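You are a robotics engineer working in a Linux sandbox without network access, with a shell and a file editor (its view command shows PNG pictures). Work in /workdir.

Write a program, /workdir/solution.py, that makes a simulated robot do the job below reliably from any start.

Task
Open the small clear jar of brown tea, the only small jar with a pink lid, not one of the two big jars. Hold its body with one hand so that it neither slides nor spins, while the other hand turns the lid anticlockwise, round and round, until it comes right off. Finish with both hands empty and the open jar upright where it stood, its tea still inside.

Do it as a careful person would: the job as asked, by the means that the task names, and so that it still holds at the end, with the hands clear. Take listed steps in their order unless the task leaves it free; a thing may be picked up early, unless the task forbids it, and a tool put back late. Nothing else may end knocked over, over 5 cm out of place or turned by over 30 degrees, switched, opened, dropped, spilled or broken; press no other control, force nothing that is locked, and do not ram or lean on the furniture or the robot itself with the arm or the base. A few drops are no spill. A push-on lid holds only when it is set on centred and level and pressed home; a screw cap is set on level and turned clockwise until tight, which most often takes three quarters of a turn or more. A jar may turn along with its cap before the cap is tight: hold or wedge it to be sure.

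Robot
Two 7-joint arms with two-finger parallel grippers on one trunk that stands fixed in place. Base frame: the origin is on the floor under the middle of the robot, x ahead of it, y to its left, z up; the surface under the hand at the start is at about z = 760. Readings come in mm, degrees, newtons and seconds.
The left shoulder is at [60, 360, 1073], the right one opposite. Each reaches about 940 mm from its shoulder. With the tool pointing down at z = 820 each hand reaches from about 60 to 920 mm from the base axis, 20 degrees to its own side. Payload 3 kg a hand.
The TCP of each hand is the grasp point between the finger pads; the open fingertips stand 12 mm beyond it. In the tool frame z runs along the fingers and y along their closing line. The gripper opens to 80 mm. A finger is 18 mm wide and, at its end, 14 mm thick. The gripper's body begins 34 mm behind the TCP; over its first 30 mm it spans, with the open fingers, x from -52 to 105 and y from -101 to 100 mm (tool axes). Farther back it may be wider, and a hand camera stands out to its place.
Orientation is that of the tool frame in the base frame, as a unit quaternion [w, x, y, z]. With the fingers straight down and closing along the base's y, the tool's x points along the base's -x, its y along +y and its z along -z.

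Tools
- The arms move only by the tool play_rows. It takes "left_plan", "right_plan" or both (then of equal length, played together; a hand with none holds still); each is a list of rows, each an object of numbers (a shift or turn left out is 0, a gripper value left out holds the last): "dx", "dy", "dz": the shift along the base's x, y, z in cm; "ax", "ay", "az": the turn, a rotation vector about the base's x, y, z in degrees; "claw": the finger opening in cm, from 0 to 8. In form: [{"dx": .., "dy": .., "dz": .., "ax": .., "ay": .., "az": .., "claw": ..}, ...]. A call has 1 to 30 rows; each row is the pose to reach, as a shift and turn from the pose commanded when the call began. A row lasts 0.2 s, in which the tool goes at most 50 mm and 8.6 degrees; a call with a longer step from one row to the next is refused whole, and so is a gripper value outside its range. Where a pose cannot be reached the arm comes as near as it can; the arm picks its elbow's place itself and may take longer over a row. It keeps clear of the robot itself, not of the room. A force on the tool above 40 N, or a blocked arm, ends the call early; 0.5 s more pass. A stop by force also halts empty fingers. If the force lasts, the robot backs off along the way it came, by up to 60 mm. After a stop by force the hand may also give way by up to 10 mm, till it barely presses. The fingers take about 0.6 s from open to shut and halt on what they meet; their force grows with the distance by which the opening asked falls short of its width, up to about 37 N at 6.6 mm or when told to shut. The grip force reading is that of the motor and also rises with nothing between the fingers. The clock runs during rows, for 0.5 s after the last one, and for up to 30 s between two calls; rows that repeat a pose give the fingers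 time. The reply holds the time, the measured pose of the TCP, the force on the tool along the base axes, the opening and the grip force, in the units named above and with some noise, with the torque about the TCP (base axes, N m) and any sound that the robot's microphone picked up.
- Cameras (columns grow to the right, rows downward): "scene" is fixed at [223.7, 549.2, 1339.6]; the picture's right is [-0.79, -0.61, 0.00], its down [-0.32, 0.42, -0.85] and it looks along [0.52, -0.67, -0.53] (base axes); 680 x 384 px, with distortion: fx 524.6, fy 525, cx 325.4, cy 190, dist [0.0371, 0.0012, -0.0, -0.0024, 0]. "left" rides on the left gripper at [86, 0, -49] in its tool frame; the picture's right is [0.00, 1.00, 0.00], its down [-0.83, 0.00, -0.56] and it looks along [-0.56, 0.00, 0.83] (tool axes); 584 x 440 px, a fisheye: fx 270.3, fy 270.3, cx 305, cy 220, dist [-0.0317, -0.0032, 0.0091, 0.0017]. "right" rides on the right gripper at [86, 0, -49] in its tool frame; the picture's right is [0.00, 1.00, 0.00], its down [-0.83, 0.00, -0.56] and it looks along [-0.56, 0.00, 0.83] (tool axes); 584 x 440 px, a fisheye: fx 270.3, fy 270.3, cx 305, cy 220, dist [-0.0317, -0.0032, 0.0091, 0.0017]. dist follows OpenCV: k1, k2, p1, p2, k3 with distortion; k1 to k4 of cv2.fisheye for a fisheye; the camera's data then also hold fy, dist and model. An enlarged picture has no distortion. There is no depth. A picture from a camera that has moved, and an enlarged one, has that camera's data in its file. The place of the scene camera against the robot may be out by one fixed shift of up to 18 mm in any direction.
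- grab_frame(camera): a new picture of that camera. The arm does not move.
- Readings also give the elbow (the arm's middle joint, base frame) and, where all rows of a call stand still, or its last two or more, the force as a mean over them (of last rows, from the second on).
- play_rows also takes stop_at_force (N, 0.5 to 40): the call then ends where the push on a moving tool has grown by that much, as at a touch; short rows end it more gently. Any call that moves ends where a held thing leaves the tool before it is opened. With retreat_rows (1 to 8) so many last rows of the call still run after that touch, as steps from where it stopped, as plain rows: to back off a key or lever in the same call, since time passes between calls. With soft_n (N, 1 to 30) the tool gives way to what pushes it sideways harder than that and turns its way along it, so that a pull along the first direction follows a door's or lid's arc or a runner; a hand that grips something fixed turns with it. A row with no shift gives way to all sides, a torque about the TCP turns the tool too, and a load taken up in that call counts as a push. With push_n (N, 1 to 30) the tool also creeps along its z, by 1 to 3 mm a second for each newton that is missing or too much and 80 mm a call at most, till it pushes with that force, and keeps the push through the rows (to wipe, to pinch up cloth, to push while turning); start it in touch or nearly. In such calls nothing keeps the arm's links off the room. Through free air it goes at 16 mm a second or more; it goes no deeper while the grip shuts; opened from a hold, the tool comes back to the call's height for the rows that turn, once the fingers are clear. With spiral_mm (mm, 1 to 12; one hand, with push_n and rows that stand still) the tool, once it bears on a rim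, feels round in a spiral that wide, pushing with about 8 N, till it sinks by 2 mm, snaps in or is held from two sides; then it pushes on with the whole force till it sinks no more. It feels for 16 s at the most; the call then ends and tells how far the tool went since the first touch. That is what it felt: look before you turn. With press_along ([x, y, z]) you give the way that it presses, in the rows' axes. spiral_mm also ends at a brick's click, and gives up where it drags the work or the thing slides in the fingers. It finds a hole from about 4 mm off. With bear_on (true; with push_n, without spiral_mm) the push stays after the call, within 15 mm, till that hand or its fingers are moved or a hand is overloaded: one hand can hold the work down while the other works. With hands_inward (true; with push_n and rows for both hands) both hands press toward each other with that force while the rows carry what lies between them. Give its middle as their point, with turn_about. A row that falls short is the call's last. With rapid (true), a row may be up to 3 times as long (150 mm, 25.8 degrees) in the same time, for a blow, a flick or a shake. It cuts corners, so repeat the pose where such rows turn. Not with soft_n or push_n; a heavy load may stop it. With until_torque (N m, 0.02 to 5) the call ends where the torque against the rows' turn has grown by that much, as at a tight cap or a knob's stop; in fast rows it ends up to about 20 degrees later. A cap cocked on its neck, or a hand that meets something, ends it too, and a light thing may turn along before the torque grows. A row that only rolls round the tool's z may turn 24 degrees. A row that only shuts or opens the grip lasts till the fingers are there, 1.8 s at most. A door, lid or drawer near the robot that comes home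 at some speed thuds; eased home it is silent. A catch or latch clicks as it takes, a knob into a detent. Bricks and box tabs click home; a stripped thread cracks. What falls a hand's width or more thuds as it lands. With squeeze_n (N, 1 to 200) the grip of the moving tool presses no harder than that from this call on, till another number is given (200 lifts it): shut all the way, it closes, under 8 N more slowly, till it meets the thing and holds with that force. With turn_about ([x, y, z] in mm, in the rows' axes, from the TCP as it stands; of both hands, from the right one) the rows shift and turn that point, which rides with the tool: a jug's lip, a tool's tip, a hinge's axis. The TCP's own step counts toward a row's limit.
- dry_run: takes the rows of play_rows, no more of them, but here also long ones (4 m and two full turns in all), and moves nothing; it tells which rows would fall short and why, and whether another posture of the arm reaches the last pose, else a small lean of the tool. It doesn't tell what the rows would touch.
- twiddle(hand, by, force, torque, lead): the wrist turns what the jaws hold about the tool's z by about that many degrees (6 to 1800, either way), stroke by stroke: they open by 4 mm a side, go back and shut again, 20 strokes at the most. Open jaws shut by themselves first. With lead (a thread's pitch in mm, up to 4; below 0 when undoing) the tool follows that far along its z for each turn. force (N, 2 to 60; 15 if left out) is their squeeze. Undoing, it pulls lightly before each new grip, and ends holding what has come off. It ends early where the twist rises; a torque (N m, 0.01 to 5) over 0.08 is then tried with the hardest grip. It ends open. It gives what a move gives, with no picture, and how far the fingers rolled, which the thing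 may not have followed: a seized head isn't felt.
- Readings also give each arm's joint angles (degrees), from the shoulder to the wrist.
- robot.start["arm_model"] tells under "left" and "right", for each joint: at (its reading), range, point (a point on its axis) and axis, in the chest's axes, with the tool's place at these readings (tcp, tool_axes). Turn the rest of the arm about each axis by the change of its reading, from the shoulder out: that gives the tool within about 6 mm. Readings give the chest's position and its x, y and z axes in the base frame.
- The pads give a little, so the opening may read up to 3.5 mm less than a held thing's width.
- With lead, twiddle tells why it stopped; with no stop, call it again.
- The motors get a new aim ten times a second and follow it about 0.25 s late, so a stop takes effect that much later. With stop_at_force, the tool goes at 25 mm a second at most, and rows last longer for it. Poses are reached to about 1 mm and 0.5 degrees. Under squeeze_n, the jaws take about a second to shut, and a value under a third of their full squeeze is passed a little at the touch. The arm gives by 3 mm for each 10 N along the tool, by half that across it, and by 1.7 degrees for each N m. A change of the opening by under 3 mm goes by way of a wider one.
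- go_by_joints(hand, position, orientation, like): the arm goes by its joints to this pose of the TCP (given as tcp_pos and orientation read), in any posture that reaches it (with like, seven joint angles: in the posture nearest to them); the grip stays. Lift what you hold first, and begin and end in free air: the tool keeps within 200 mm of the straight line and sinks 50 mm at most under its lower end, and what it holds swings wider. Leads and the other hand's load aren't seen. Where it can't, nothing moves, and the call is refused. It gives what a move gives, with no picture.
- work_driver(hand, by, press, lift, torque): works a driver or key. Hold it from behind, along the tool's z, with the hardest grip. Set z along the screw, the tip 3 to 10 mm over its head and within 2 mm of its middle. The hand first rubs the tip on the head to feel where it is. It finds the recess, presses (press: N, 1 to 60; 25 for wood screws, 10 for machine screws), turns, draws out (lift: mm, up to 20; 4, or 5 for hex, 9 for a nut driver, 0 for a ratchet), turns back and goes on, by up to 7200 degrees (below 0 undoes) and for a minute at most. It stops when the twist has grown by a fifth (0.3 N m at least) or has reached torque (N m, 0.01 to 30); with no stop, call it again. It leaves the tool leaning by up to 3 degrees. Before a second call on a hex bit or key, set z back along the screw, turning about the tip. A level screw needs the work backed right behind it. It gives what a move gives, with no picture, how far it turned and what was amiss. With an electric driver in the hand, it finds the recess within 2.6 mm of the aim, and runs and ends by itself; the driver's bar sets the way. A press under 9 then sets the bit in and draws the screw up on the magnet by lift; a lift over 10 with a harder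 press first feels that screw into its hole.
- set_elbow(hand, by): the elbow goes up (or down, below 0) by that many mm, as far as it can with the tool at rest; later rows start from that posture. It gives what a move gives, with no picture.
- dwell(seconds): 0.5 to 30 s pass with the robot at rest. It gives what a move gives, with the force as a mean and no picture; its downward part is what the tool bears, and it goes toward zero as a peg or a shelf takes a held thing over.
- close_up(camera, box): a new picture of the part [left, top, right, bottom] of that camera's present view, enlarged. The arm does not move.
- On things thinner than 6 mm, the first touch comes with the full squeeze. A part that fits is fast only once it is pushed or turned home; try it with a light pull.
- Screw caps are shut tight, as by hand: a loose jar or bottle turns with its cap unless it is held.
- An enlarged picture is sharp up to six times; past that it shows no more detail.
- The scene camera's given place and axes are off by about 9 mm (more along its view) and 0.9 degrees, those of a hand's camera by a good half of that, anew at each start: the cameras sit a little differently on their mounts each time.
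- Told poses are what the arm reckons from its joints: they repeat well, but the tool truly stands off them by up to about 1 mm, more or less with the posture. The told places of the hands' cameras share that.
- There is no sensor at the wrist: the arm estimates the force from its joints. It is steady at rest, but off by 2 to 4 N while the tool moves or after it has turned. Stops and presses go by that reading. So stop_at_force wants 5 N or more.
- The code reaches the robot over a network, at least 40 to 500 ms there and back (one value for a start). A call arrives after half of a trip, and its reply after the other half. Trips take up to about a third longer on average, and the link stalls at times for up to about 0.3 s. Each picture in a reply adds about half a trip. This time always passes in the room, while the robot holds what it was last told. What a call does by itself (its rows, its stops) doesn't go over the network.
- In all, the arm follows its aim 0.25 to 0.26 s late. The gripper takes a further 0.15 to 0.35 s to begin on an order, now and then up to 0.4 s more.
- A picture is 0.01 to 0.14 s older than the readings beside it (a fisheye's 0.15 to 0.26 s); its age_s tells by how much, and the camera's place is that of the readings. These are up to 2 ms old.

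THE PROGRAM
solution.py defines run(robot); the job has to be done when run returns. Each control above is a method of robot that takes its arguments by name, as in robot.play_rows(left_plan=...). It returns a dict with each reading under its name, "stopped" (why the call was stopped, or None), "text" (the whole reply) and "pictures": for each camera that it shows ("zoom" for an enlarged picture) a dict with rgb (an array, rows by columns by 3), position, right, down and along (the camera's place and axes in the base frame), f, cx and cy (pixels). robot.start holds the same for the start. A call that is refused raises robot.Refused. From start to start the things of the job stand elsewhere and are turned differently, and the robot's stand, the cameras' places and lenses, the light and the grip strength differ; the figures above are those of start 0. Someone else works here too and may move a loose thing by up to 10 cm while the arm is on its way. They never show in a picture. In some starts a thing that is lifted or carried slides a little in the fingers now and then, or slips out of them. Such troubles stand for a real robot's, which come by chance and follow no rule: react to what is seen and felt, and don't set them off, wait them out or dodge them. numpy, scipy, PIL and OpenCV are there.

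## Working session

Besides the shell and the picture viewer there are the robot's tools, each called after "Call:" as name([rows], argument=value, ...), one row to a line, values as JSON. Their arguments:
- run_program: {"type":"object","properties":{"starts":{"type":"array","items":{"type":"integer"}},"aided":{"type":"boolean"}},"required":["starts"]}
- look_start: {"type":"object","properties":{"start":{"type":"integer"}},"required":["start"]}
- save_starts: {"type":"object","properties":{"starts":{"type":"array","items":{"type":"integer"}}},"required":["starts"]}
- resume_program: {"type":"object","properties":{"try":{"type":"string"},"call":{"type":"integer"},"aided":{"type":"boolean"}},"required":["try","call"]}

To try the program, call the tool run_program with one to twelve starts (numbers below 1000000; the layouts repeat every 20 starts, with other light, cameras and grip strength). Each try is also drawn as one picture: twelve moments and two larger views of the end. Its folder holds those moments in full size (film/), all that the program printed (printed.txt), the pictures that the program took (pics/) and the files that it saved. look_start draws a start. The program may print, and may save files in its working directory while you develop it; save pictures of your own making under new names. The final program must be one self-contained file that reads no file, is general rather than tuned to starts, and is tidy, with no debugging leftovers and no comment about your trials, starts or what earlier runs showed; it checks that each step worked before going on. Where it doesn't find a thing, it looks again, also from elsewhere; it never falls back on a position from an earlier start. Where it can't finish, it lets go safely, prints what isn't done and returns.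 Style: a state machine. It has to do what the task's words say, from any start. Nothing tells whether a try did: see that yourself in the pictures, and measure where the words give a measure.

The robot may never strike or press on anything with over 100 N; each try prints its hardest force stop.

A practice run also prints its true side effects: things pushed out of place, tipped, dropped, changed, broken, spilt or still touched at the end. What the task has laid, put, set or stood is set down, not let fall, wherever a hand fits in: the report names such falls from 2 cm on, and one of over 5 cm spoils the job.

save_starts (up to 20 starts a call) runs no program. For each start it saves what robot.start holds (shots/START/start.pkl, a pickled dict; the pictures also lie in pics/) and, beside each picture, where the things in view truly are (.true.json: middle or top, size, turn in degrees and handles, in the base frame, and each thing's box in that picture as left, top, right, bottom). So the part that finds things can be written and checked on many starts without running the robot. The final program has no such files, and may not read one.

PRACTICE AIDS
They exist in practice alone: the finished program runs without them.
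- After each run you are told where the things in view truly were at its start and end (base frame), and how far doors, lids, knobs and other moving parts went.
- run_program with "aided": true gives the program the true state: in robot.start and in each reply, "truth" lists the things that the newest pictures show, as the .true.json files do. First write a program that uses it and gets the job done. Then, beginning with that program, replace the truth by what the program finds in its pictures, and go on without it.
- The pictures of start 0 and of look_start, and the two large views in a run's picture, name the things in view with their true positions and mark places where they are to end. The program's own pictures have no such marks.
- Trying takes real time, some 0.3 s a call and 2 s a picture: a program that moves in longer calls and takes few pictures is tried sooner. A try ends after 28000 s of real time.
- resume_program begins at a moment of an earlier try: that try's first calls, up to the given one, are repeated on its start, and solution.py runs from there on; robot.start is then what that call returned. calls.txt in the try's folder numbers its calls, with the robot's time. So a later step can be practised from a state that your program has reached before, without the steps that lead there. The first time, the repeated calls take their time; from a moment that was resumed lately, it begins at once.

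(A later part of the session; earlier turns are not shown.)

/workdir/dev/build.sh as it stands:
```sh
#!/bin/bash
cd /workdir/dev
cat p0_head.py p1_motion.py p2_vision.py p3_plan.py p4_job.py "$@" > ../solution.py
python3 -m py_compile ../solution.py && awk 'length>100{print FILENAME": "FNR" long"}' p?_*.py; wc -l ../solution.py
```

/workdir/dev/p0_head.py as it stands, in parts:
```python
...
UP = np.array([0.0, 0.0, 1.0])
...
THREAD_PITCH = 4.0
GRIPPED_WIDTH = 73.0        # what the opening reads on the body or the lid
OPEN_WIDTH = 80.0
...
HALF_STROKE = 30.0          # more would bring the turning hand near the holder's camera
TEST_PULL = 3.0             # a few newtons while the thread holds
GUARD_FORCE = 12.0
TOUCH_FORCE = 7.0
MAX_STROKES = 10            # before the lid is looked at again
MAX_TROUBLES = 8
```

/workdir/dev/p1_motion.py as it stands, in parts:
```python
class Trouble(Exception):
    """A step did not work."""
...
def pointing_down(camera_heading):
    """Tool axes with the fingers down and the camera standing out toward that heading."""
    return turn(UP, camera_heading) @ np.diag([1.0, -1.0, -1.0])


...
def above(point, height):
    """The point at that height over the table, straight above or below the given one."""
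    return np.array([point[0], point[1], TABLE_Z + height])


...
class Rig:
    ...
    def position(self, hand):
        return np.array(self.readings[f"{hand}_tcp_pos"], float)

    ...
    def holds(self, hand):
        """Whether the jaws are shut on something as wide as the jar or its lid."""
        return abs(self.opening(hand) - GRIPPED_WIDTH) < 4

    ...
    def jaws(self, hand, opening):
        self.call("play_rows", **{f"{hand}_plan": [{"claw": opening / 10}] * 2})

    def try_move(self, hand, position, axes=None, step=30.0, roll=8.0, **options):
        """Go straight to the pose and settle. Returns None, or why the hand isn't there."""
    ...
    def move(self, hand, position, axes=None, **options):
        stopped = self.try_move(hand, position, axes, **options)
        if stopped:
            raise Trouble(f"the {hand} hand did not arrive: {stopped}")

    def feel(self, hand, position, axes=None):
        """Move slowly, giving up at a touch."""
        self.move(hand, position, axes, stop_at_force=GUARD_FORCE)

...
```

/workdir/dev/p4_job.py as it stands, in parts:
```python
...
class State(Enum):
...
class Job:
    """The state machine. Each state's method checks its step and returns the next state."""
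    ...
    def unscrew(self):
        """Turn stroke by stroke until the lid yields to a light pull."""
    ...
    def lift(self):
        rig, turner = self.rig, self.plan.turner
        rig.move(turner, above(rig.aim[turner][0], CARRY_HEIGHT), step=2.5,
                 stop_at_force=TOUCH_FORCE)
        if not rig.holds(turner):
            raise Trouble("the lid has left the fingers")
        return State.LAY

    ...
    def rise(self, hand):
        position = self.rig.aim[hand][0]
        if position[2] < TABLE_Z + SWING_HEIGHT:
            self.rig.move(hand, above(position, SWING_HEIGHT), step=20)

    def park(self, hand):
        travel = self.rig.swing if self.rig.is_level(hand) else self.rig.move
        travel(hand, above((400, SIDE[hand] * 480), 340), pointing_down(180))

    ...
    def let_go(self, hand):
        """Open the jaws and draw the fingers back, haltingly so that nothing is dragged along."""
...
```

```bash
cd /workdir/dev && cat p4_job.py
```

```text
# ------------------------------------------------------------------ the job

class Eye:
    """A hand's camera. Its looks at the shut jar give both its mount and the lid's place."""

    def __init__(self, rig, hand):
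        self.rig, self.hand = rig, hand
        self.mount = np.zeros(6)
        self.raw_shots, self.sightings, self.tools = [], [], []

    def raw_view(self):
        view = self.rig.view(self.hand)
        self.raw_shots.append(Shot(view, *self.rig.pose(self.hand)))
        return view

    def shots(self):
        """The pictures so far, corrected for the mount."""
        return [Shot(view.corrected(*mount_error(self.mount, axes)), position, axes)
                for view, position, axes in self.raw_shots]

    def view(self):
        self.raw_view()
        return self.shots()[-1].view

    def note_lid(self, expected, tolerance):
        """Take one more sighting of the lid. Returns whether it is where it is expected."""
        view, tool = self.raw_view(), self.rig.pose(self.hand)[1]
        correction = mount_error(self.mount, tool)
        for sighting in sight_lids(view, JAR_HEIGHT, 35):
            top = robust_fit(lambda top: sighting.pixel_errors(top, *correction), sighting.top)
            if distance(top, expected) < tolerance:
                self.sightings.append(sighting)
                self.tools.append(tool)
                return True
        return False

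    def lid_near(self, expected, tolerance):
        """The middle of the lid's top if it is seen near that point, else None."""
        sightings = sight_lids(self.view(), expected[2] - TABLE_Z, 20)
        return next((s.top for s in sightings if distance(s.top, expected) < tolerance), None)

    def refit(self):
        """Update the mount from all sightings, and return the middle of the lid's top."""
        fit = fit_mount(self.sightings, self.tools)
        if fit is None:
            raise Trouble("the views of the jar disagree")
        self.mount, top = fit
        return top


class State(Enum):
    SURVEY = auto()
    CALIBRATE = auto()
    PLAN = auto()
    APPROACH = auto()
    HOLD = auto()
    REACH = auto()
    UNSCREW = auto()
    LIFT = auto()
    LAY = auto()
    FIND_LID = auto()
    RELEASE = auto()
    START_OVER = auto()
    WITHDRAW = auto()
    END = auto()


class Job:
    """The state machine. Each state's method checks its step and returns the next state."""

    def __init__(self, robot):
        self.rig = Rig(robot)
        self.eyes, self.jar, self.plan = {}, None, None
        self.earlier_plans = []
        self.view_before_hold = None
        self.done = {"lid taken off": False, "lid laid down": False, "jar left standing": False}
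        self.states = {
            # state: (its method, the state that follows when it meets trouble)
            State.SURVEY: (self.survey, State.START_OVER),
            State.CALIBRATE: (self.calibrate, State.START_OVER),
            State.PLAN: (self.make_plan, State.START_OVER),
            State.APPROACH: (self.approach, State.START_OVER),
            State.HOLD: (self.hold, State.START_OVER),
            State.REACH: (self.reach, State.FIND_LID),
            State.UNSCREW: (self.unscrew, State.FIND_LID),
            State.LIFT: (self.lift, State.FIND_LID),
            State.LAY: (self.lay, State.FIND_LID),
            State.FIND_LID: (self.find_lid, State.FIND_LID),
            State.RELEASE: (self.release, State.RELEASE),
            State.START_OVER: (self.start_over, State.START_OVER),
            State.WITHDRAW: (self.withdraw, State.END),
        }

    def run(self):
        state, troubles = State.SURVEY, 0
        while state is not State.END:
            step, after_trouble = self.states[state]
            try:
                state = step()
            except Trouble as trouble:
                print(f"{state.name}: {trouble}")
                troubles += 1
                state = State.WITHDRAW if troubles == MAX_TROUBLES else after_trouble
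        missing = [item for item, done in self.done.items() if not done]
        print(f"Not done: {', '.join(missing)}." if missing else f"Done: {', '.join(self.done)}.")

    # -------------------------------------------------------------- finding the jar

    def survey(self):
        """Look down on the table with both hands, from further places if need be."""
        rig = self.rig
        self.eyes = {hand: Eye(rig, hand) for hand in SIDE}
        for hand in SIDE:
            rig.move(hand, above(rig.position(hand), LOOK_HEIGHT))
        views = []
        for ahead, aside in ((450, 240), (620, 240), (330, 330)):
            for hand in sorted(SIDE, key=lambda hand: SIDE[hand] * rig.position(hand)[1]):
                rig.move(hand, above((ahead, SIDE[hand] * aside), LOOK_HEIGHT), pointing_down(180))
            views += [eye.raw_view() for eye in self.eyes.values()]
            self.jar = agreed_jar(views)
            if self.jar is not None:
                return State.CALIBRATE
        raise Trouble("no small jar with a pink lid is in sight")

    def calibrate(self):
        """Show the lid to each hand's camera from several sides."""
        rig, tops = self.rig, []
        for hand in sorted(SIDE, key=lambda hand: -SIDE[hand] * self.jar[1]):
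            self.park(OTHER[hand])
            back = (rig.arms[hand].points[0] - self.jar)[:2]
            bearing = np.degrees(np.arctan2(back[1], back[0]))
            out_of_reach = max(0.0, np.linalg.norm(back) - 700)
            station = self.jar[:2] + out_of_reach * unit(back)
            for roll, height in ((0, 270), (85, 190), (-85, 190), (0, 150)):
                for nudge in (0, 25):
                    rig.move(hand, above(station, height + nudge + 0.6 * out_of_reach),
                             pointing_down(bearing + roll - np.copysign(nudge, roll)))
                    if self.eyes[hand].note_lid(self.jar, 35):
                        break
                else:
                    raise Trouble("the jar is not where it was last seen")
            tops.append(self.eyes[hand].refit())
        if distance(*tops) > 6:
            raise Trouble("the two hands saw the jar in different places")
        self.jar = np.mean(tops, axis=0)
        return State.PLAN

    def make_plan(self):
        table = TableMap([shot for eye in self.eyes.values() for shot in eye.shots()], self.jar)
        tried = [(plan.holder, plan.heading) for plan, jar in self.earlier_plans
                 if distance(jar, self.jar) < 15]
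        self.plan = choose_plan(self.rig.arms, table, self.jar, tried)
        if self.plan is None:
            raise Trouble("there is no free way to get both hands on the jar")
        self.earlier_plans.append((self.plan, self.jar))
        return State.APPROACH

    # -------------------------------------------------------------- holding the body

    def approach(self):
        """Come down behind the jar and slide the open fingers round it, looking at each stage."""
        rig, plan = self.rig, self.plan
        eye = self.eyes[plan.holder]

        def advance(back, height, tolerance):
            rig.feel(plan.holder, self.behind_jar(back, height))
            if not eye.note_lid(self.jar, tolerance):
                raise Trouble("the jar is not where it was last seen")
            self.jar = eye.refit()

        self.park(plan.turner)
        self.rise(plan.holder)
        rig.swing(plan.holder, self.behind_jar(STAND_OFF, SWING_HEIGHT),
                  pointing_level(plan.heading))
        advance(STAND_OFF, HOVER_HEIGHT, 8)
        advance(STAND_OFF, HOLD_HEIGHT, 5)
        self.view_before_hold = eye.shots()[-1].view
        advance(JAR_RADIUS + 5, HOLD_HEIGHT, 3)
        advance(HOLD_BACK, HOLD_HEIGHT, 3)
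        return State.HOLD

    def hold(self):
        self.rig.jaws(self.plan.holder, 0)
        if not self.rig.holds(self.plan.holder):
            raise Trouble("the jaws did not shut on the jar's body")
        return State.REACH

    # -------------------------------------------------------------- taking the lid off

    def reach(self):
        """Centre the other hand over the lid and lower its open fingers round it."""
        rig, plan, turner = self.rig, self.plan, self.plan.turner
        self.rise(turner)
        rig.swing(turner, above(self.jar, SWING_HEIGHT), pointing_down(plan.heading))
        for hand, roll in ((turner, 0), (turner, HALF_STROKE), (turner, -HALF_STROKE),
                           (plan.holder, 0)):
            rig.feel(turner, above(self.jar, CARRY_HEIGHT), pointing_down(plan.heading + roll))
            top = self.eyes[hand].lid_near(self.jar, 15)
            if top is not None:
                lid_height = max(top[2] - TABLE_Z, JAR_HEIGHT)
                rig.feel(turner, above(top, lid_height + 18), pointing_down(plan.heading))
                rig.feel(turner, above(top, lid_height - 1))
                return State.UNSCREW
        raise Trouble("no level lid is to be seen on the jar")

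    def unscrew(self):
        """Turn stroke by stroke until the lid yields to a light pull."""
        rig, plan, turner = self.rig, self.plan, self.plan.turner
        grip_point = rig.aim[turner][0]
        for _ in range(MAX_STROKES):
            rig.move(turner, grip_point, pointing_down(plan.heading - HALF_STROKE))
            rig.jaws(turner, 0)
            if not (rig.holds(turner) and rig.holds(plan.holder)):
                raise Trouble("the lid or the body is not in the grip")
            grip_point = grip_point + UP * THREAD_PITCH * 2 * HALF_STROKE / 360
            rig.move(turner, grip_point, pointing_down(plan.heading + HALF_STROKE), roll=5)
            if self.lid_yields():
                return State.LIFT
            rig.move(turner, grip_point)
            rig.jaws(turner, OPEN_WIDTH)
        raise Trouble("the lid has not come free yet")

    def lid_yields(self):
        """Pull lightly: while the thread holds, both arms give and the hands stay together."""
        rig, plan = self.rig, self.plan

        def parting():
            return rig.position(plan.turner)[2] - rig.position(plan.holder)[2]

        before = parting()
        rig.move(plan.turner, rig.aim[plan.turner][0] + TEST_PULL * UP, step=1)
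        return parting() - before > 0.7 * TEST_PULL

    def lift(self):
        rig, turner = self.rig, self.plan.turner
        rig.move(turner, above(rig.aim[turner][0], CARRY_HEIGHT), step=2.5,
                 stop_at_force=TOUCH_FORCE)
        if not rig.holds(turner):
            raise Trouble("the lid has left the fingers")
        return State.LAY

    def lay(self):
        """Carry the lid round the holding hand and set it down where the table is bare."""
        rig, plan, turner = self.rig, self.plan, self.plan.turner

        def past_holder(point):
            frame = turn(UP, plan.heading)
            along, across, _ = (point - self.jar) @ frame
            corner = self.jar + frame @ [25, np.clip(across, -250, 250), 0]
            return point if along > 25 else above(corner, CARRY_HEIGHT)

        here = above(rig.aim[turner][0], CARRY_HEIGHT)
        there = above(plan.lid_spots.pop(0), CARRY_HEIGHT)
        rig.move(turner, here, step=20)
        for point in (past_holder(here), past_holder(there), there):
            rig.move(turner, point, pointing_down(plan.heading), step=20)
        self.lower_to_touch(turner)
        if rig.position(turner)[2] > TABLE_Z + LID_HEIGHT + 12:
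            raise Trouble("the lid met something above the table")
        self.let_go(turner)
        return State.FIND_LID

    def find_lid(self):
        """Go on according to where the lid is: in the hand, on the jar or on the table."""
        rig, plan, turner = self.rig, self.plan, self.plan.turner
        if self.carries_lid(turner) and plan.lid_spots:
            return State.LAY
        self.free(turner)
        if not rig.holds(plan.holder):
            return State.START_OVER
        if mouth_is_covered(self.eyes[plan.holder].view(), self.jar):
            return State.REACH
        self.done["lid taken off"] = True
        for lookout in (rig.aim[turner][0], above(self.jar, SWING_HEIGHT)):
            rig.move(turner, lookout)
            if sight_lids(self.eyes[turner].view(), LID_HEIGHT, 20):
                self.done["lid laid down"] = True
                break
        return State.RELEASE

    # -------------------------------------------------------------- letting go

    def release(self):
        """Leave the jar, and see that it stands as it did before it was held."""
        self.let_go(self.plan.holder)
        view = self.eyes[self.plan.holder].view()
        self.done["jar left standing"] = stands_as_before(self.view_before_hold, view, self.jar)
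        return State.WITHDRAW

    def withdraw(self):
        for hand in sorted(SIDE, key=self.rig.is_level):
            self.free(hand)
        return State.END

    def start_over(self):
        for hand in sorted(SIDE, key=self.rig.is_level):
            self.free(hand)
            self.park(hand)
        return State.SURVEY

    # -------------------------------------------------------------- shared by the states

    def behind_jar(self, back, height):
        return above(self.jar - back * self.plan.ahead, height)

    def carries_lid(self, hand):
        rig = self.rig
        return (rig.holds(hand) and not rig.is_level(hand)
                and np.linalg.norm(rig.position(hand) - self.jar) > 20)

    def rise(self, hand):
        position = self.rig.aim[hand][0]
        if position[2] < TABLE_Z + SWING_HEIGHT:
            self.rig.move(hand, above(position, SWING_HEIGHT), step=20)

    def park(self, hand):
        travel = self.rig.swing if self.rig.is_level(hand) else self.rig.move
        travel(hand, above((400, SIDE[hand] * 480), 340), pointing_down(180))

    def lower_to_touch(self, hand):
        spot = self.rig.aim[hand][0]
        for height, step in ((LID_HEIGHT + 15, 10), (LID_HEIGHT - 8, 1.5)):
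            if self.rig.try_move(hand, above(spot, height), step=step, stop_at_force=TOUCH_FORCE):
                return
        raise Trouble("there is nothing under the lid")

    def let_go(self, hand):
        """Open the jaws and draw the fingers back, haltingly so that nothing is dragged along."""
        rig = self.rig
        (position, axes), held = rig.aim[hand], rig.holds(hand)
        rig.jaws(hand, OPEN_WIDTH)
        if held:
            for back in np.arange(2.0, 17.0, 2.0):
                rig.move(hand, position - back * axes[:, 2])
        height = position[2] - TABLE_Z
        if rig.is_level(hand) and height < HOVER_HEIGHT:
            rig.move(hand, self.behind_jar(STAND_OFF, height), step=6)

    def free(self, hand):
        """Set down what the hand carries, let go and rise clear of everything."""
        if self.carries_lid(hand):
            self.lower_to_touch(hand)
        self.let_go(hand)
        self.rise(hand)


def run(robot):
    Job(robot).run()
```

```bash
cd /workdir/dev && cat p2_vision.py p3_plan.py; cat dbg.py f1.py e5.py
```

```text
# ------------------------------------------------------------------ seeing the jar

class View:
    """A picture with its camera's model and told place."""

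    def __init__(self, picture):
        self.rgb = np.asarray(picture["rgb"], np.float32)
        self.origin = np.array(picture["position"], float)
        self.axes = np.array([picture[k] for k in ("right", "down", "along")], float).T
        self.focal = picture["f"]
        self.matrix = np.array([[self.focal, 0, picture["cx"]],
                                [0, picture.get("fy", self.focal), picture["cy"]],
                                [0, 0, 1]], float)
        self.dist = np.array(picture.get("dist", np.zeros(4)), float)
        self.lens = cv2.fisheye if picture.get("model") == "fisheye" else cv2

    def corrected(self, shift, rotation):
        view = copy.copy(self)
        view.origin, view.axes = self.origin + shift, rotation @ self.axes
        return view

    def rays(self, pixels):
        pixels = np.array(pixels, float).reshape(-1, 1, 2)
        flat = self.lens.undistortPoints(pixels, self.matrix, self.dist)[:, 0]
        return unit(np.c_[flat, np.ones(len(flat))] @ self.axes.T)

    def project(self, points):
        """Pixels of the points; those behind the camera land outside the picture."""
        local = (np.reshape(points, (-1, 3)) - self.origin) @ self.axes
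        zero = np.zeros(3)
        pixels = self.lens.projectPoints(local[:, None], zero, zero, self.matrix, self.dist)[0]
        return np.where(local[:, 2:] > 1, pixels[:, 0], -10.0)

    def colours(self, pixels):
        pixels = pixels.astype(np.float32)
        return cv2.remap(self.rgb, pixels[..., 0], pixels[..., 1], cv2.INTER_LINEAR)


def pink_and_glare(view):
    """The pink pixels, judged with the greys made neutral, and the bleached ones."""
    rgb = cv2.GaussianBlur(view.rgb, (0, 0), 0.8)
    bright, dim = rgb.max(axis=2), rgb.min(axis=2)
    greys = np.vstack([rgb[(dim > 0.6 * bright) & (dim > 20) & (bright < 230)], np.ones(3)])
    red, green, blue = cv2.split(rgb / np.median(greys / greys[:, 1:2], axis=0))
    pink = (red - green > 8 + 0.10 * red) & (blue - green > 3 + 0.2 * (red - green))
    return pink & (red > 0.8 * blue), (rgb[..., 0] > 225) & (rgb[..., 2] > 205)


def pink_patches(view):
    """Contours of the pink regions, both without and with the glare that touches them."""
    pink, glare = pink_and_glare(view)
    patches = {}
    for allowed in (pink, pink | glare):
        mask = ndimage.binary_propagation(ndimage.binary_opening(pink), mask=allowed)
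        mask = ndimage.binary_opening(mask, iterations=2).astype(np.uint8)
        for contour in cv2.findContours(mask, cv2.RETR_EXTERNAL, cv2.CHAIN_APPROX_NONE)[0]:
            if cv2.contourArea(contour) > 100:
                patches[cv2.convexHull(contour).tobytes()] = contour
    return patches.values()


def outline(view, contour):
    """Sub-pixel edge points and outward normals round a patch's convex hull."""
    hull = cv2.convexHull(contour)[:, 0].astype(float)
    hull = np.vstack([hull, hull[:1]])
    length = np.r_[0, np.cumsum(np.linalg.norm(np.diff(hull, axis=0), axis=1))]
    stations = np.linspace(0, length[-1], 90, endpoint=False)
    points = np.stack([np.interp(stations, length, hull[:, k]) for k in (0, 1)], axis=1)
    normals = unit((np.roll(points, -2, 0) - np.roll(points, 2, 0))[:, ::-1] * [1, -1])
    normals *= np.sign(np.sum(normals * (points - points.mean(0))))

    offsets = np.arange(-5, 5.01, 0.25)
    profiles = view.colours(points[:, None] + offsets[:, None] * normals[:, None])
    slope = np.linalg.norm(ndimage.gaussian_filter1d(profiles, 2.5, axis=1, order=1), axis=2)
    peak = offsets[np.argmax(slope * np.exp(-(offsets / 3.5) ** 2), axis=1)]
    weight = slope ** 3 * (np.abs(offsets - peak[:, None]) <= 1.5) + 1e-9
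    shift = weight @ offsets / weight.sum(axis=1)
    height, width = view.rgb.shape[:2]
    usable = (slope.max(axis=1) > 1) & np.all((points > 4) & (points < [width - 5, height - 5]), 1)
    return (points + shift[:, None] * normals)[usable], normals[usable], usable.mean()


def miss_distance(origin, rays, top):
    """By how much each ray passes outside a level lid whose top is centred at `top`."""
    run = rays[:, :2] / np.maximum(-rays[:, 2:], 0.02)
    toward, to_top = top[:2] - origin[:2], origin[2] - top[2]
    nearest = run @ toward / (np.sum(run ** 2, axis=1) + 1e-9)
    drop = np.clip(nearest, to_top + LID_BEVEL, to_top + LID_HEIGHT)
    wall = np.linalg.norm(run * drop[:, None] - toward, axis=1)
    face = np.linalg.norm(run * to_top - toward, axis=1) + LID_BEVEL
    return np.minimum(wall, face) - JAR_RADIUS


class Sighting:
    """A pink patch, and where a level lid of the small jar's size would have that outline."""

    def __init__(self, view, contour):
        self.origin, self.focal = view.origin, view.focal
        points, normals, self.share = outline(view, contour)
        self.top, self.support = None, 0.0
        if self.share < 0.4:
            return
        self.rays, self.outer_rays = view.rays(points), view.rays(points + normals)
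        middle = unit(self.rays.mean(axis=0))
        if middle[2] > -0.15:
            return
        spread = np.percentile(np.linalg.norm(self.rays - middle, axis=1), 90)
        guess = self.origin + middle * JAR_RADIUS / spread + UP * LID_HEIGHT / 2
        self.top = robust_fit(self.pixel_errors, guess)
        self.support = self.confirmed(self.pixel_errors(self.top))

    def pixel_errors(self, top, shift=0.0, rotation=np.eye(3)):
        """Misfit of the outline, were the camera shifted and turned by so much."""
        origin = self.origin + shift
        miss = miss_distance(origin, self.rays @ rotation.T, top)
        per_pixel = np.abs(miss_distance(origin, self.outer_rays @ rotation.T, top) - miss)
        return miss / np.maximum(per_pixel, 0.5 * np.linalg.norm(top - origin) / self.focal)

    def confirmed(self, errors):
        """The share of the whole outline that fits."""
        return self.share * np.mean(np.abs(errors) < 1.3)


def robust_fit(errors, guess):
    for scale in (8.0, 2.0, 0.5):
        guess = least_squares(errors, guess, loss="cauchy", f_scale=scale, max_nfev=30).x
    return guess


def sight_lids(view, height, tolerance):
    """The lids in view whose apparent size puts their top at that height, best first."""
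    sightings = [Sighting(view, contour) for contour in pink_patches(view)]
    fitting = [s for s in sightings
               if s.support > 0.45 and abs(s.top[2] - TABLE_Z - height) < tolerance]
    return sorted(fitting, key=lambda s: -s.support)


def agreed_jar(views):
    """Where several views see the small jar's lid, or None.

    A big lid taken for a small one seems to be elsewhere from each viewpoint.
    """
    sightings = [s for view in views for s in sight_lids(view, JAR_HEIGHT, 35)]
    pairs = [(a.support + b.support, (a.top + b.top) / 2)
             for a in sightings for b in sightings
             if np.linalg.norm(a.origin - b.origin) > 200
             and np.linalg.norm((a.top - b.top)[:2]) < 35]
    return max(pairs, key=lambda pair: pair[0])[1] if pairs else None


def mouth_is_covered(view, jar):
    """Whether much of the jar's mouth looks pink."""
    grid = np.mgrid[-24:25:6, -24:25:6, 0:1].reshape(3, -1).T
    columns, rows = view.project(above(jar, JAR_HEIGHT) + grid).T
    pink, _ = pink_and_glare(view)
    return ndimage.map_coordinates(pink, [rows, columns], order=0).mean() > 0.3


def stands_as_before(before, after, jar):
    """Whether two views from one place show the brown of the jar's tea at the same spot."""
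    def brownness(view, size):
        red, _, blue = cv2.split(cv2.GaussianBlur(view.rgb, (0, 0), 3))
        foot = view.project(above(jar, 15))[0]
        return cv2.getRectSubPix((red - blue) / (red + blue + 20), size, tuple(foot))

    return cv2.matchTemplate(brownness(after, (140, 84)), brownness(before, (116, 64)),
                             cv2.TM_CCOEFF_NORMED).max() > 0.8


def mount_error(mount, tool):
    """A camera's shift and turn on its hand (six numbers, tool axes), in base axes."""
    return tool @ mount[:3], Rotation.from_rotvec(tool @ np.radians(mount[3:])).as_matrix()


def fit_mount(sightings, tools):
    """The mount error and lid top that explain all sightings, or None if they disagree."""
    def outline_errors(unknowns):
        top, mount, swell = unknowns[:3], unknowns[3:9], unknowns[9]
        return [sighting.pixel_errors(top, *mount_error(mount, tool)) - swell
                for sighting, tool in zip(sightings, tools)]

    def errors(unknowns):
        expected = np.r_[TABLE_Z + JAR_HEIGHT, np.zeros(7)]
        spread = np.array([1.0, 6.0, 6.0, 6.0, 0.4, 0.4, 0.4, 0.3])
        # Repeated and scaled down, the priors stay clear of the loss's outlier range.
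        priors = np.tile((unknowns[2:] - expected) / spread / 10, 100)
        return np.concatenate([*outline_errors(unknowns), priors])

    top = np.mean([sighting.top for sighting in sightings], axis=0)
    unknowns = robust_fit(errors, np.r_[top, np.zeros(7)])
    if all(sighting.confirmed(misfit) > 0.6 * sighting.support
           for sighting, misfit in zip(sightings, outline_errors(unknowns))):
        return unknowns[3:9], unknowns[:3]
    return None


# ------------------------------------------------------------------ seeing what is in the way

class Shot(NamedTuple):
    """A hand camera's view, with the pose of its hand."""

    view: View
    position: np.ndarray
    axes: np.ndarray


class TableMap:
    """Where the table begins and how high things stand on it, carved from hand views.

    Things differ from the dark table by being coloured or pale. Glare is pale too,
    but lies elsewhere in each view.
    """

    CELL = 5.0
    CORNER = np.array([150.0, -720.0])
    SHAPE = (180, 289)
    LEVELS = np.arange(0.0, 121.0, CELL)

    def __init__(self, shots, jar):
        self.xy = self.CORNER + self.CELL * np.stack(np.indices(self.SHAPE), axis=-1)
        self.origins = [shot.view.origin for shot in shots]
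        self.visible, coloured, pale = map(np.array, zip(*(self.lay_flat(*s) for s in shots)))
        self.inland = self.beyond_edge(coloured.sum(0) / np.maximum(self.visible.sum(0), 1))
        table = self.inland > 15
        self.visible &= table
        mapped = table & (np.linalg.norm(self.xy - jar[:2], axis=2) > JAR_RADIUS + 20)
        self.height = np.maximum(self.heights(coloured, mapped), self.heights(pale, mapped))
        self.height[mapped & (self.visible.sum(axis=0) < 2)] = self.LEVELS[-1]
        # A gap above a thing is surer than one beside it, so it counts threefold.
        air = (self.LEVELS > self.height[..., None]) | (self.height[..., None] == 0)
        self.room = ndimage.distance_transform_edt(air, self.CELL * np.array([1, 1, 3]))
        self.room -= np.maximum(self.height[..., None] - self.LEVELS, 0)

    def lay_flat(self, view, position, axes):
        """Which cells of the table plane a view sees, and sees coloured or pale."""
        points = np.dstack([self.xy, np.full(self.SHAPE, TABLE_Z)])
        pixels = view.project(points).reshape(*self.SHAPE, 2)
        rays = unit(points - view.origin)
        visible = np.all((pixels > 2) & (pixels < np.array(view.rgb.shape[1::-1]) - 3), axis=2)
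        visible &= (rays @ view.axes[:, 2] > 0.5) & (rays[..., 2] < -0.35)
        eye, rays = (view.origin - position) @ axes, rays @ axes
        at_fingers = eye + rays * eye[0] / np.maximum(-rays[..., :1], 1e-3)
        across, along = np.abs(at_fingers[..., 1]), at_fingers[..., 2]
        visible &= (along > -22) & ~((along < 26) & (across > 28) & (across < 80))

        colours = view.colours(pixels)
        colours /= np.median(colours[visible], axis=0) + 1
        bright, dim = colours.max(axis=2), colours.min(axis=2)
        coloured = (bright - dim > 0.35 * bright + 0.1) & (colours[..., 2] < 0.85 * bright)
        surround = cv2.medianBlur(np.clip(40 * dim, 0, 255).astype(np.uint8), 31) / 40
        pale = (dim > 1.4 * surround + 0.3) & ~coloured
        return visible, visible & coloured, visible & ndimage.binary_closing(pale, iterations=2)

    def beyond_edge(self, coloured_share):
        """Each cell's distance from the near edge, the line where the coloured floor ends."""
        seen, best = self.visible.any(axis=0), None
        for angle in np.radians(np.arange(-20, 20.1, 1)):
            depth = self.xy @ [np.cos(angle), np.sin(angle)]
            bins = np.arange(self.CORNER[0], 600, self.CELL)
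            amount = np.histogram(depth[seen], bins, weights=coloured_share[seen])[0]
            fall = np.convolve(amount, [-1] * 5 + [1] * 5, "valid")
            if best is None or fall.max() > best[0]:
                best = fall.max(), depth - bins[np.argmax(fall) + 5]
        return best[1]

    def heights(self, marks, mapped):
        """Top of the things whose cells most views see marked.

        Views from above leave a false cone over a thing. It is cut off at twice the
        height where the thing is widest.
        """
        solid = np.zeros((*self.SHAPE, len(self.LEVELS)), bool)
        for index, level in enumerate(self.LEVELS):
            seen, marked = np.zeros(self.SHAPE), np.zeros(self.SHAPE)
            for origin, visible, mark in zip(self.origins, self.visible, marks):
                stretch = (origin[2] - TABLE_Z) / (origin[2] - TABLE_Z - level)
                behind = origin[:2] + (self.xy - origin[:2]) * stretch
                verdict = self.lookup(visible * (1 + mark), behind)
                seen += verdict > 0
                marked += verdict > 1
            solid[..., index] = mapped & (marked >= 0.5 * seen + 1)
        height = np.zeros(self.SHAPE)
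        labels, _ = ndimage.label(solid, np.ones((3, 3, 3)))
        for label, box in enumerate(ndimage.find_objects(labels), 1):
            thing, levels = labels[box] == label, self.LEVELS[box[2]]
            areas = thing.sum(axis=(0, 1)) * self.CELL ** 2
            if areas.max() > 300:
                widest = np.average(levels, weights=(areas / areas.max()) ** 8)
                tops = (thing * (levels <= 2 * widest) * np.maximum(levels, self.CELL)).max(axis=2)
                height[box[:2]] = np.maximum(height[box[:2]], tops)
        return height

    def lookup(self, grid, points, mode="constant"):
        index = np.moveaxis((points[..., :2] - self.CORNER) / self.CELL, -1, 0)
        return ndimage.map_coordinates(grid, index, order=0, mode=mode)

    def clearance(self, centres, heading, parts):
        """For each centre, how far the parts round it stay from things; below 0 if they meet."""
        least = np.full(len(centres), np.inf)
        for back, front, half_width, underside in parts:
            patch = np.mgrid[back:front:13j, -half_width:half_width:13j].reshape(2, -1).T
            points = centres[:, None, :2] + patch @ turn(UP, heading)[:2, :2].T
            room = self.lookup(self.room[..., round(underside / self.CELL)], points, "nearest")
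            least = np.minimum(least, room.min(axis=1))
        return least


# ------------------------------------------------------------------ planning

# Outlines as (back, front, half width, height of the underside over the table).
# The holding hand, from the jar's middle, with its way in: body, box under it, wrist, links.
HOLDER_PARTS = ((-190, -41, 101, 42), (-150, -52, 18, 18), (-355, -133, 25, 20),
                (-355, -133, 45, 30), (-330, -160, 110, 60))
# The hand that lays the lid down, from the lid's middle: lid and fingers, body, camera.
LAYER_PARTS = ((-40, 40, 66, 6), (-52, 32, 101, 45), (32, 105, 14, 52))


@dataclass
class Plan:
    holder: str
    heading: float          # of the holder's fingers, and of the turner's camera mid-stroke
    lid_spots: list         # best first

    @property
    def turner(self):
        return OTHER[self.holder]

    @property
    def ahead(self):
        return turn(UP, self.heading)[:, 0]


def shortfall(value, least, ample):
    """A cost: 0 at an ample value, 1 at the least that will do, infinite below that."""
    return np.where(value < least, np.inf, np.clip((ample - value) / (ample - least), 0, 1) ** 2)


def gap_between(skeleton, other):
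    return np.linalg.norm(skeleton[:, None] - other, axis=2).min()


def posture_cost(arms, jar, holder, heading):
    """How cramped the two arms are at the jar, and the holding arm's skeleton there."""
    turner, ahead = OTHER[holder], turn(UP, heading)[:, 0]
    poses = [(holder, above(jar - back * ahead, height), pointing_level(heading))
             for back, height in ((HOLD_BACK, HOLD_HEIGHT), (STAND_OFF, SWING_HEIGHT))]
    poses += [(turner, above(jar, height), pointing_down(heading + roll))
              for roll, height in ((-HALF_STROKE, HOVER_HEIGHT), (HALF_STROKE, JAR_HEIGHT))]
    margins, skeletons = [], []
    for hand, position, axes in poses:
        angles = arms[hand].elbow_up(hand, position, axes)
        if angles is None:
            return np.inf, None
        if not skeletons:
            wrist_rise = arms[hand].forward(angles)[2][4, 2] - position[2]
        margins.append(arms[hand].joint_margin(angles))
        skeletons.append(arms[hand].skeleton(angles))
    cost = (shortfall(min(margins), 10, 35) + shortfall(wrist_rise, 55, 75)
            + shortfall(gap_between(skeletons[0], skeletons[-1]), 170, 240))
    return cost, skeletons[0]


def choose_lid_spots(arms, table, jar, holder, heading, holder_skeleton):
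    """A few bare patches near the jar and clear of the holding hand, and the best one's cost."""
    offsets = np.mgrid[-315:301:15, -480:481:15].reshape(2, -1).T
    spots = jar[:2] + offsets @ turn(UP, heading)[:2, :2].T
    room = table.clearance(spots, heading, LAYER_PARTS)
    for back, front, half_width, _ in LAYER_PARTS:
        for other in (*HOLDER_PARTS, (-41, JAR_RADIUS, 66)):
            along = np.maximum(offsets[:, 0] + back - other[1], other[0] - offsets[:, 0] - front)
            across = np.abs(offsets[:, 1]) - half_width - other[2]
            room = np.minimum(room, np.hypot(np.maximum(along, 0), np.maximum(across, 0)))
    turner = OTHER[holder]
    reach = np.linalg.norm(spots - arms[turner].points[0, :2], axis=1)
    costs = (3 * shortfall(room, 15, 60) + shortfall(table.lookup(table.inland, spots), 55, 110)
             + shortfall(800 - reach, 20, 80) + np.linalg.norm(offsets, axis=1) / 600)
    chosen, least = [], np.inf
    while len(chosen) < 3 and np.isfinite(costs.min()):
        cost, spot = costs.min(), spots[np.argmin(costs)]
        angles = arms[turner].elbow_up(turner, above(spot, 0), pointing_down(heading))
        reachable = (angles is not None and arms[turner].joint_margin(angles) > 10
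                     and gap_between(arms[turner].skeleton(angles), holder_skeleton) > 220)
        if reachable:
            chosen.append(above(spot, 0))
            least = min(least, cost)
        costs[np.linalg.norm(spots - spot, axis=1) < (60 if reachable else 25)] = np.inf
    return chosen, least


def choose_plan(arms, table, jar, tried):
    """Which hand holds the jar, from which side, and where the lid goes; None if no way is free.

    Ways like those already tried, given as (hand, heading), are less welcome.
    """
    options = []
    for holder, side in SIDE.items():
        for heading in side * np.arange(-110.0, 51.0, 10.0):
            room = table.clearance(jar[None], heading, HOLDER_PARTS)[0]
            cost = 8 * shortfall(room, -15, 45) + abs(heading) / 200
            cost += sum(hand == holder and abs(old - heading) < 25 for hand, old in tried)
            if np.isfinite(cost):
                options.append((cost, holder, heading))
    best, least = None, np.inf
    for cost, holder, heading in sorted(options):
        if cost >= least:
            break
        cramp, skeleton = posture_cost(arms, jar, holder, heading)
        if cost + cramp < least:
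            spots, spot_cost = choose_lid_spots(arms, table, jar, holder, heading, skeleton)
            if cost + cramp + spot_cost < least:
                best, least = Plan(holder, heading, spots), cost + cramp + spot_cost
    return best


# ---- development tracing
import json, pickle
np.set_printoptions(precision=1, suppress=True, linewidth=200)
_log = open('trace.txt', 'w')
def _t(*a):
    print(*a, file=_log, flush=True)
_call = Rig.call
_pics = []
def _traced(self, control, **k):
    r = _call(self, control, **k)
    self.n = getattr(self, 'n', 0) + 1
    d = {a: (len(b), {x: round(y, 2) for x, y in b[-1].items() if abs(y) > 0.004 or x == 'claw'}) if a.endswith('plan') else b for a, b in k.items() if a not in ('like', 'orientation', 'position')}
    _t(self.n, r.get('time_s'), control, d, 'STOP ' + str(r['stopped']) if r.get('stopped') else '')
    if control != 'grab_frame':
        for h in SIDE:
            _t('      ', h[0], *[r.get(h + x) for x in ('_tcp_pos', '_ft_force', '_torque', '_gripper_width', '_finger_force', '_joint angles')])
        if r.get('stopped') or 'sound' in r['text'] or 'hear' in r['text']:
            _t('   TEXT', ' | '.join(l for l in r['text'].split('\n') if not l.startswith(('left_', 'right_', 'chest'))))
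    elif k['camera'] in SIDE:
        p, R = self.pose(k['camera'])
        _pics.append(dict(hand=k['camera'], tag=_state[0], tcp=p.tolist(), R=R.tolist(), n=self.n))
        json.dump(_pics, open('log.json', 'w'))
    return r
Rig.call = _traced
_state = ['']
def _wrap(name):
    f = getattr(Job, name)
    def g(self):
        _state[0] = name
        _t('==', name)
        try:
            return f(self)
        except Trouble as e:
            _t('!! TROUBLE', e)
            raise
        finally:
            if name in ('survey', 'calibrate', 'approach'):
                _t('   jar', self.jar, [e.mount for e in self.eyes.values()])
            if name == 'make_plan' and self.plan:
                _t('   plan', self.plan)
                print(self.jar, self.plan.holder, self.plan.heading, self.plan.lid_spots[0][:2])
    setattr(Job, name, g)
for _n in 'survey calibrate make_plan approach hold reach unscrew lift lay find_lid release start_over withdraw'.split():
    if hasattr(Job, _n):
        _wrap(_n)

# ---- fault injection: lose the lid on the way
_lay = Job.lay
_once = []
def _faulty_lay(self):
    if not _once:
        _once.append(1)
        rig, plan, h = self.rig, self.plan, self.plan.turner
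        x = int(self.jar[0])
        ahead = 110 if 590 < x < 600 else 20 if 545 < x < 560 else 0 if 495 < x < 502 else 8
        print('DROP at', ahead)
        rig.move(h, rig.aim[h][0] + ahead * plan.ahead, pointing_down(plan.heading))
        rig.jaws(h, 80); rig.jaws(h, 0)
        raise Trouble('injected drop')
    return _lay(self)
Job.lay = _faulty_lay

def run(robot):
    rig=Rig(robot); out=[]
    for i in range(16):
        o=rig.call('play_rows',right_plan=[{'az':.5 if i<12 else 3}]*2); out.append((o['right_torque'][2],o['left_torque'][2]))
    print(out)
```

```bash
cd /workdir/dev && python3 - <<'EOF'
import re
s=open('p4_job.py').read()
old=s[s.index('    def unscrew(self):'):s.index('    def lift(self):')]
new='''    def unscrew(self):
        """Turn stroke by stroke until the lid yields to a light pull."""
        rig, plan, turner = self.rig, self.plan, self.plan.turner
        climb = UP * THREAD_PITCH * 2 * HALF_STROKE / 360
        for stroke in range(MAX_STROKES):
            grip_point = rig.aim[turner][0]
            rig.move(turner, grip_point, pointing_down(plan.heading - HALF_STROKE))
            rig.jaws(turner, 0)
            if not (rig.holds(turner) and rig.holds(plan.holder)):
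                raise Trouble("the lid or the body is not in the grip")
            if stroke == 0 and self.lid_yields():
                return State.LIFT
            stopped = rig.try_move(turner, grip_point + climb,
                                   pointing_down(plan.heading + HALF_STROKE),
                                   roll=5, until_torque=JAM_TORQUE)
            if self.lid_yields():
                return State.LIFT
            if stopped:
                raise Trouble(f"the lid does not turn: {stopped}")
            rig.jaws(turner, OPEN_WIDTH)
        raise Trouble("the lid has not come free yet")

    def lid_yields(self):
        """Pull lightly: while the thread holds, both arms give and the hands stay together."""
        rig, plan = self.rig, self.plan

        def parting():
            return rig.position(plan.turner)[2] - rig.position(plan.holder)[2]

        grip_point, before = rig.aim[plan.turner][0], parting()
        rig.move(plan.turner, grip_point + TEST_PULL * UP, step=1)
        if parting() - before > 0.6 * TEST_PULL:
            return True
        rig.move(plan.turner, grip_point)
        return False

'''
s=s.replace(old,new)
s=s.replace('''        self.done = {"lid taken off": False, "lid laid down": False, "jar left standing": False}
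''','''        self.done = dict.fromkeys(("lid taken off", "lid on the table", "jar left standing"), False)
''').replace('self.done["lid laid down"]','self.done["lid on the table"]')
open('p4_job.py','w').write(s)
h=open('p0_head.py').read()
h=h.replace('GRIPPED_WIDTH = 73.0 ','GRIPPED_WIDTH = 74.0 ')
h=h.replace('GUARD_FORCE = 12.0\n','JAM_TORQUE = 1.2            # N m, more than a hand-tight lid needs\nGUARD_FORCE = 12.0          # N, stops a hand that meets something unexpected\n').replace('TOUCH_FORCE = 7.0\n','TOUCH_FORCE = 7.0           # N, stops the carried lid at a touch\n')
open('p0_head.py','w').write(h)
m=open('p1_motion.py').read()
m=m.replace('GRIPPED_WIDTH) < 4','GRIPPED_WIDTH) < 3.5')
open('p1_motion.py','w').write(m)
EOF
./build.sh dbg.py f1.py; cat tr.sh; ls ../runs | tail -20
```

```text
1086 ../solution.py
#!/bin/bash
# tr.sh run from-pattern [to-pattern]
sed -n "/$2/,${3:+/}${3:-\$}${3:+/}p" /workdir/runs/$1/trace.txt | sed -E 's/, /,/g' | cut -c1-${W:-200}
009_start1
010_start1
011_start1
012_start1
013_start1
014_start11
014_start12
014_start13
014_start14
014_start15
014_start16
014_start17
014_start18
014_start19
015_start17
015_start3
015_start4
015_start7
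016_start7
017_start8
```

```bash
cd /workdir/dev && sed -i 's/GRIPPED_WIDTH) < 3.5/GRIPPED_WIDTH) < 4/' p1_motion.py && grep -H . ../runs/015_*/printed.txt | cut -c1-200 | head -40; grep -h '^\[' ../runs/007_*/printed.txt ../runs/008_*/printed.txt ../runs/014_*/printed.txt | head -30
```

```text
../runs/015_start17/printed.txt:[579.2   0.5 867.1] right -0.0 [714.2  30.5]
../runs/015_start17/printed.txt:DROP at 8
../runs/015_start17/printed.txt:LAY: injected drop
../runs/015_start17/printed.txt:Done: lid taken off, lid laid down, jar left standing.
../runs/015_start3/printed.txt:[551.7 -40.2 867. ] left -10.0 [ 489.2 -394.7]
../runs/015_start3/printed.txt:DROP at 20
../runs/015_start3/printed.txt:LAY: injected drop
../runs/015_start3/printed.txt:Done: lid taken off, lid laid down, jar left standing.
../runs/015_start4/printed.txt:[594.7  13.  866.9] right 10.0 [722.5  65.9]
../runs/015_start4/printed.txt:DROP at 110
../runs/015_start4/printed.txt:LAY: injected drop
../runs/015_start4/printed.txt:Done: lid taken off, lid laid down, jar left standing.
../runs/015_start7/printed.txt:[498.2 176.4 866.9] right 10.0 [669.4  69.5]
../runs/015_start7/printed.txt:DROP at 0
../runs/015_start7/printed.txt:LAY: injected drop
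../runs/015_start7/printed.txt:Done: lid taken off, lid laid down, jar left standing.
[694.2 129.8 867. ] right 10.0 [442.6 405.2]
[ 425.6 -150.2  866.9] left 0.0 [570.6  -0.2]
[747.1  44.  866.8] right -0.0 [682.1 329. ]
[738.1  41.6 866.9] right 10.0 [688.1 383.1]
[551.7 -40.2 867.1] left -10.0 [ 516.5 -384.3]
[594.6  12.9 866.9] right -0.0 [724.6  72.9]
[387.6 -35.  867. ] left 0.0 [532.6  10. ]
[ 509.3 -194.4  867. ] left -20.0 [666.1 -12. ]
[498.2 176.6 866.9] right 10.0 [661.8  83.6]
[669.3  13.8 866.8] left 0.0 [ 664.3 -301.2]
[643.  222.1 866.9] right 70.0 [578.5 527.6]
[634. 139. 867.] right -0.0 [464. 484.]
[624.1 120.8 866.9] right 20.0 [598.9 351.1]
[430.8  93.8 867. ] right 10.0 [589.2  30.3]
[570.5  23.  867. ] right 10.0 [688.1 104.7]
[676.2  42.5 867. ] left 0.0 [ 656.2 -227.5]
[453.3  -0.1 867.1] left 10.0 [610.  118.9]
[579.    0.5 867.1] right -0.0 [709.   45.5]
[ 453.  -158.   866.9] left -10.0 [ 460.3 -433.4]
[530.5   7.2 867.1] right -0.0 [660.5  52.2]
```

```bash
cd /workdir/dev && cat > f2.py <<'EOF'

# ---- fault injection
_seen = []
def _first(tag):
    if tag in _seen:
        return False
    _seen.append(tag)
    return True
_case = []
def _is(self, x):
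    if not _case:
        _case.append(self.jar[0])
    return abs(_case[0] - x) < 4
_lay, _approach, _hold, _unscrew, _lower = Job.lay, Job.approach, Job.hold, Job.unscrew, Job.lower_to_touch
def f_lay(self):
    if _is(self, 579) and _first('drop'):
        rig, plan, h = self.rig, self.plan, self.plan.turner
        rig.move(h, rig.aim[h][0] + 8 * plan.ahead, pointing_down(plan.heading))
        rig.jaws(h, 80); rig.jaws(h, 0)
        raise Trouble('injected drop')
    return _lay(self)
def f_approach(self):
    if _is(self, 552) and _first('push'):
        rig, h = self.rig, self.plan.turner
        self.park(self.plan.holder)
        rig.move(h, above(self.jar, 200), pointing_down(180))
        rig.feel(h, above(self.jar, 100))
        rig.jaws(h, 0)
        rig.move(h, above(self.jar, 104), step=2)
        there = self.jar + [-40, -60, 0]
        rig.move(h, above(there, 104), step=10)
        rig.move(h, above(there, 100), step=1)
        self.let_go(h)
        self.rise(h)
        print('MOVED to', there)
    s = _approach(self)
    if _is(self, 595) and _first('late'):
        raise Trouble('injected late')
    return s
def f_hold(self):
    s = _hold(self)
    if _is(self, 669) and _first('hold'):
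        raise Trouble('injected hold')
    return s
def f_unscrew(self):
    if _is(self, 431):
        self.rig.jaws(self.plan.turner, 0)
        raise Trouble('injected always')
    return _unscrew(self)
def f_lower(self, hand):
    if _is(self, 498) and _first('spot'):
        self.rig.move(hand, above(self.rig.aim[hand][0], 50))
        return
    _lower(self, hand)
Job.lay, Job.approach, Job.hold, Job.unscrew, Job.lower_to_touch = f_lay, f_approach, f_hold, f_unscrew, f_lower
EOF
./build.sh dbg.py f2.py
```

```text
1125 ../solution.py
```

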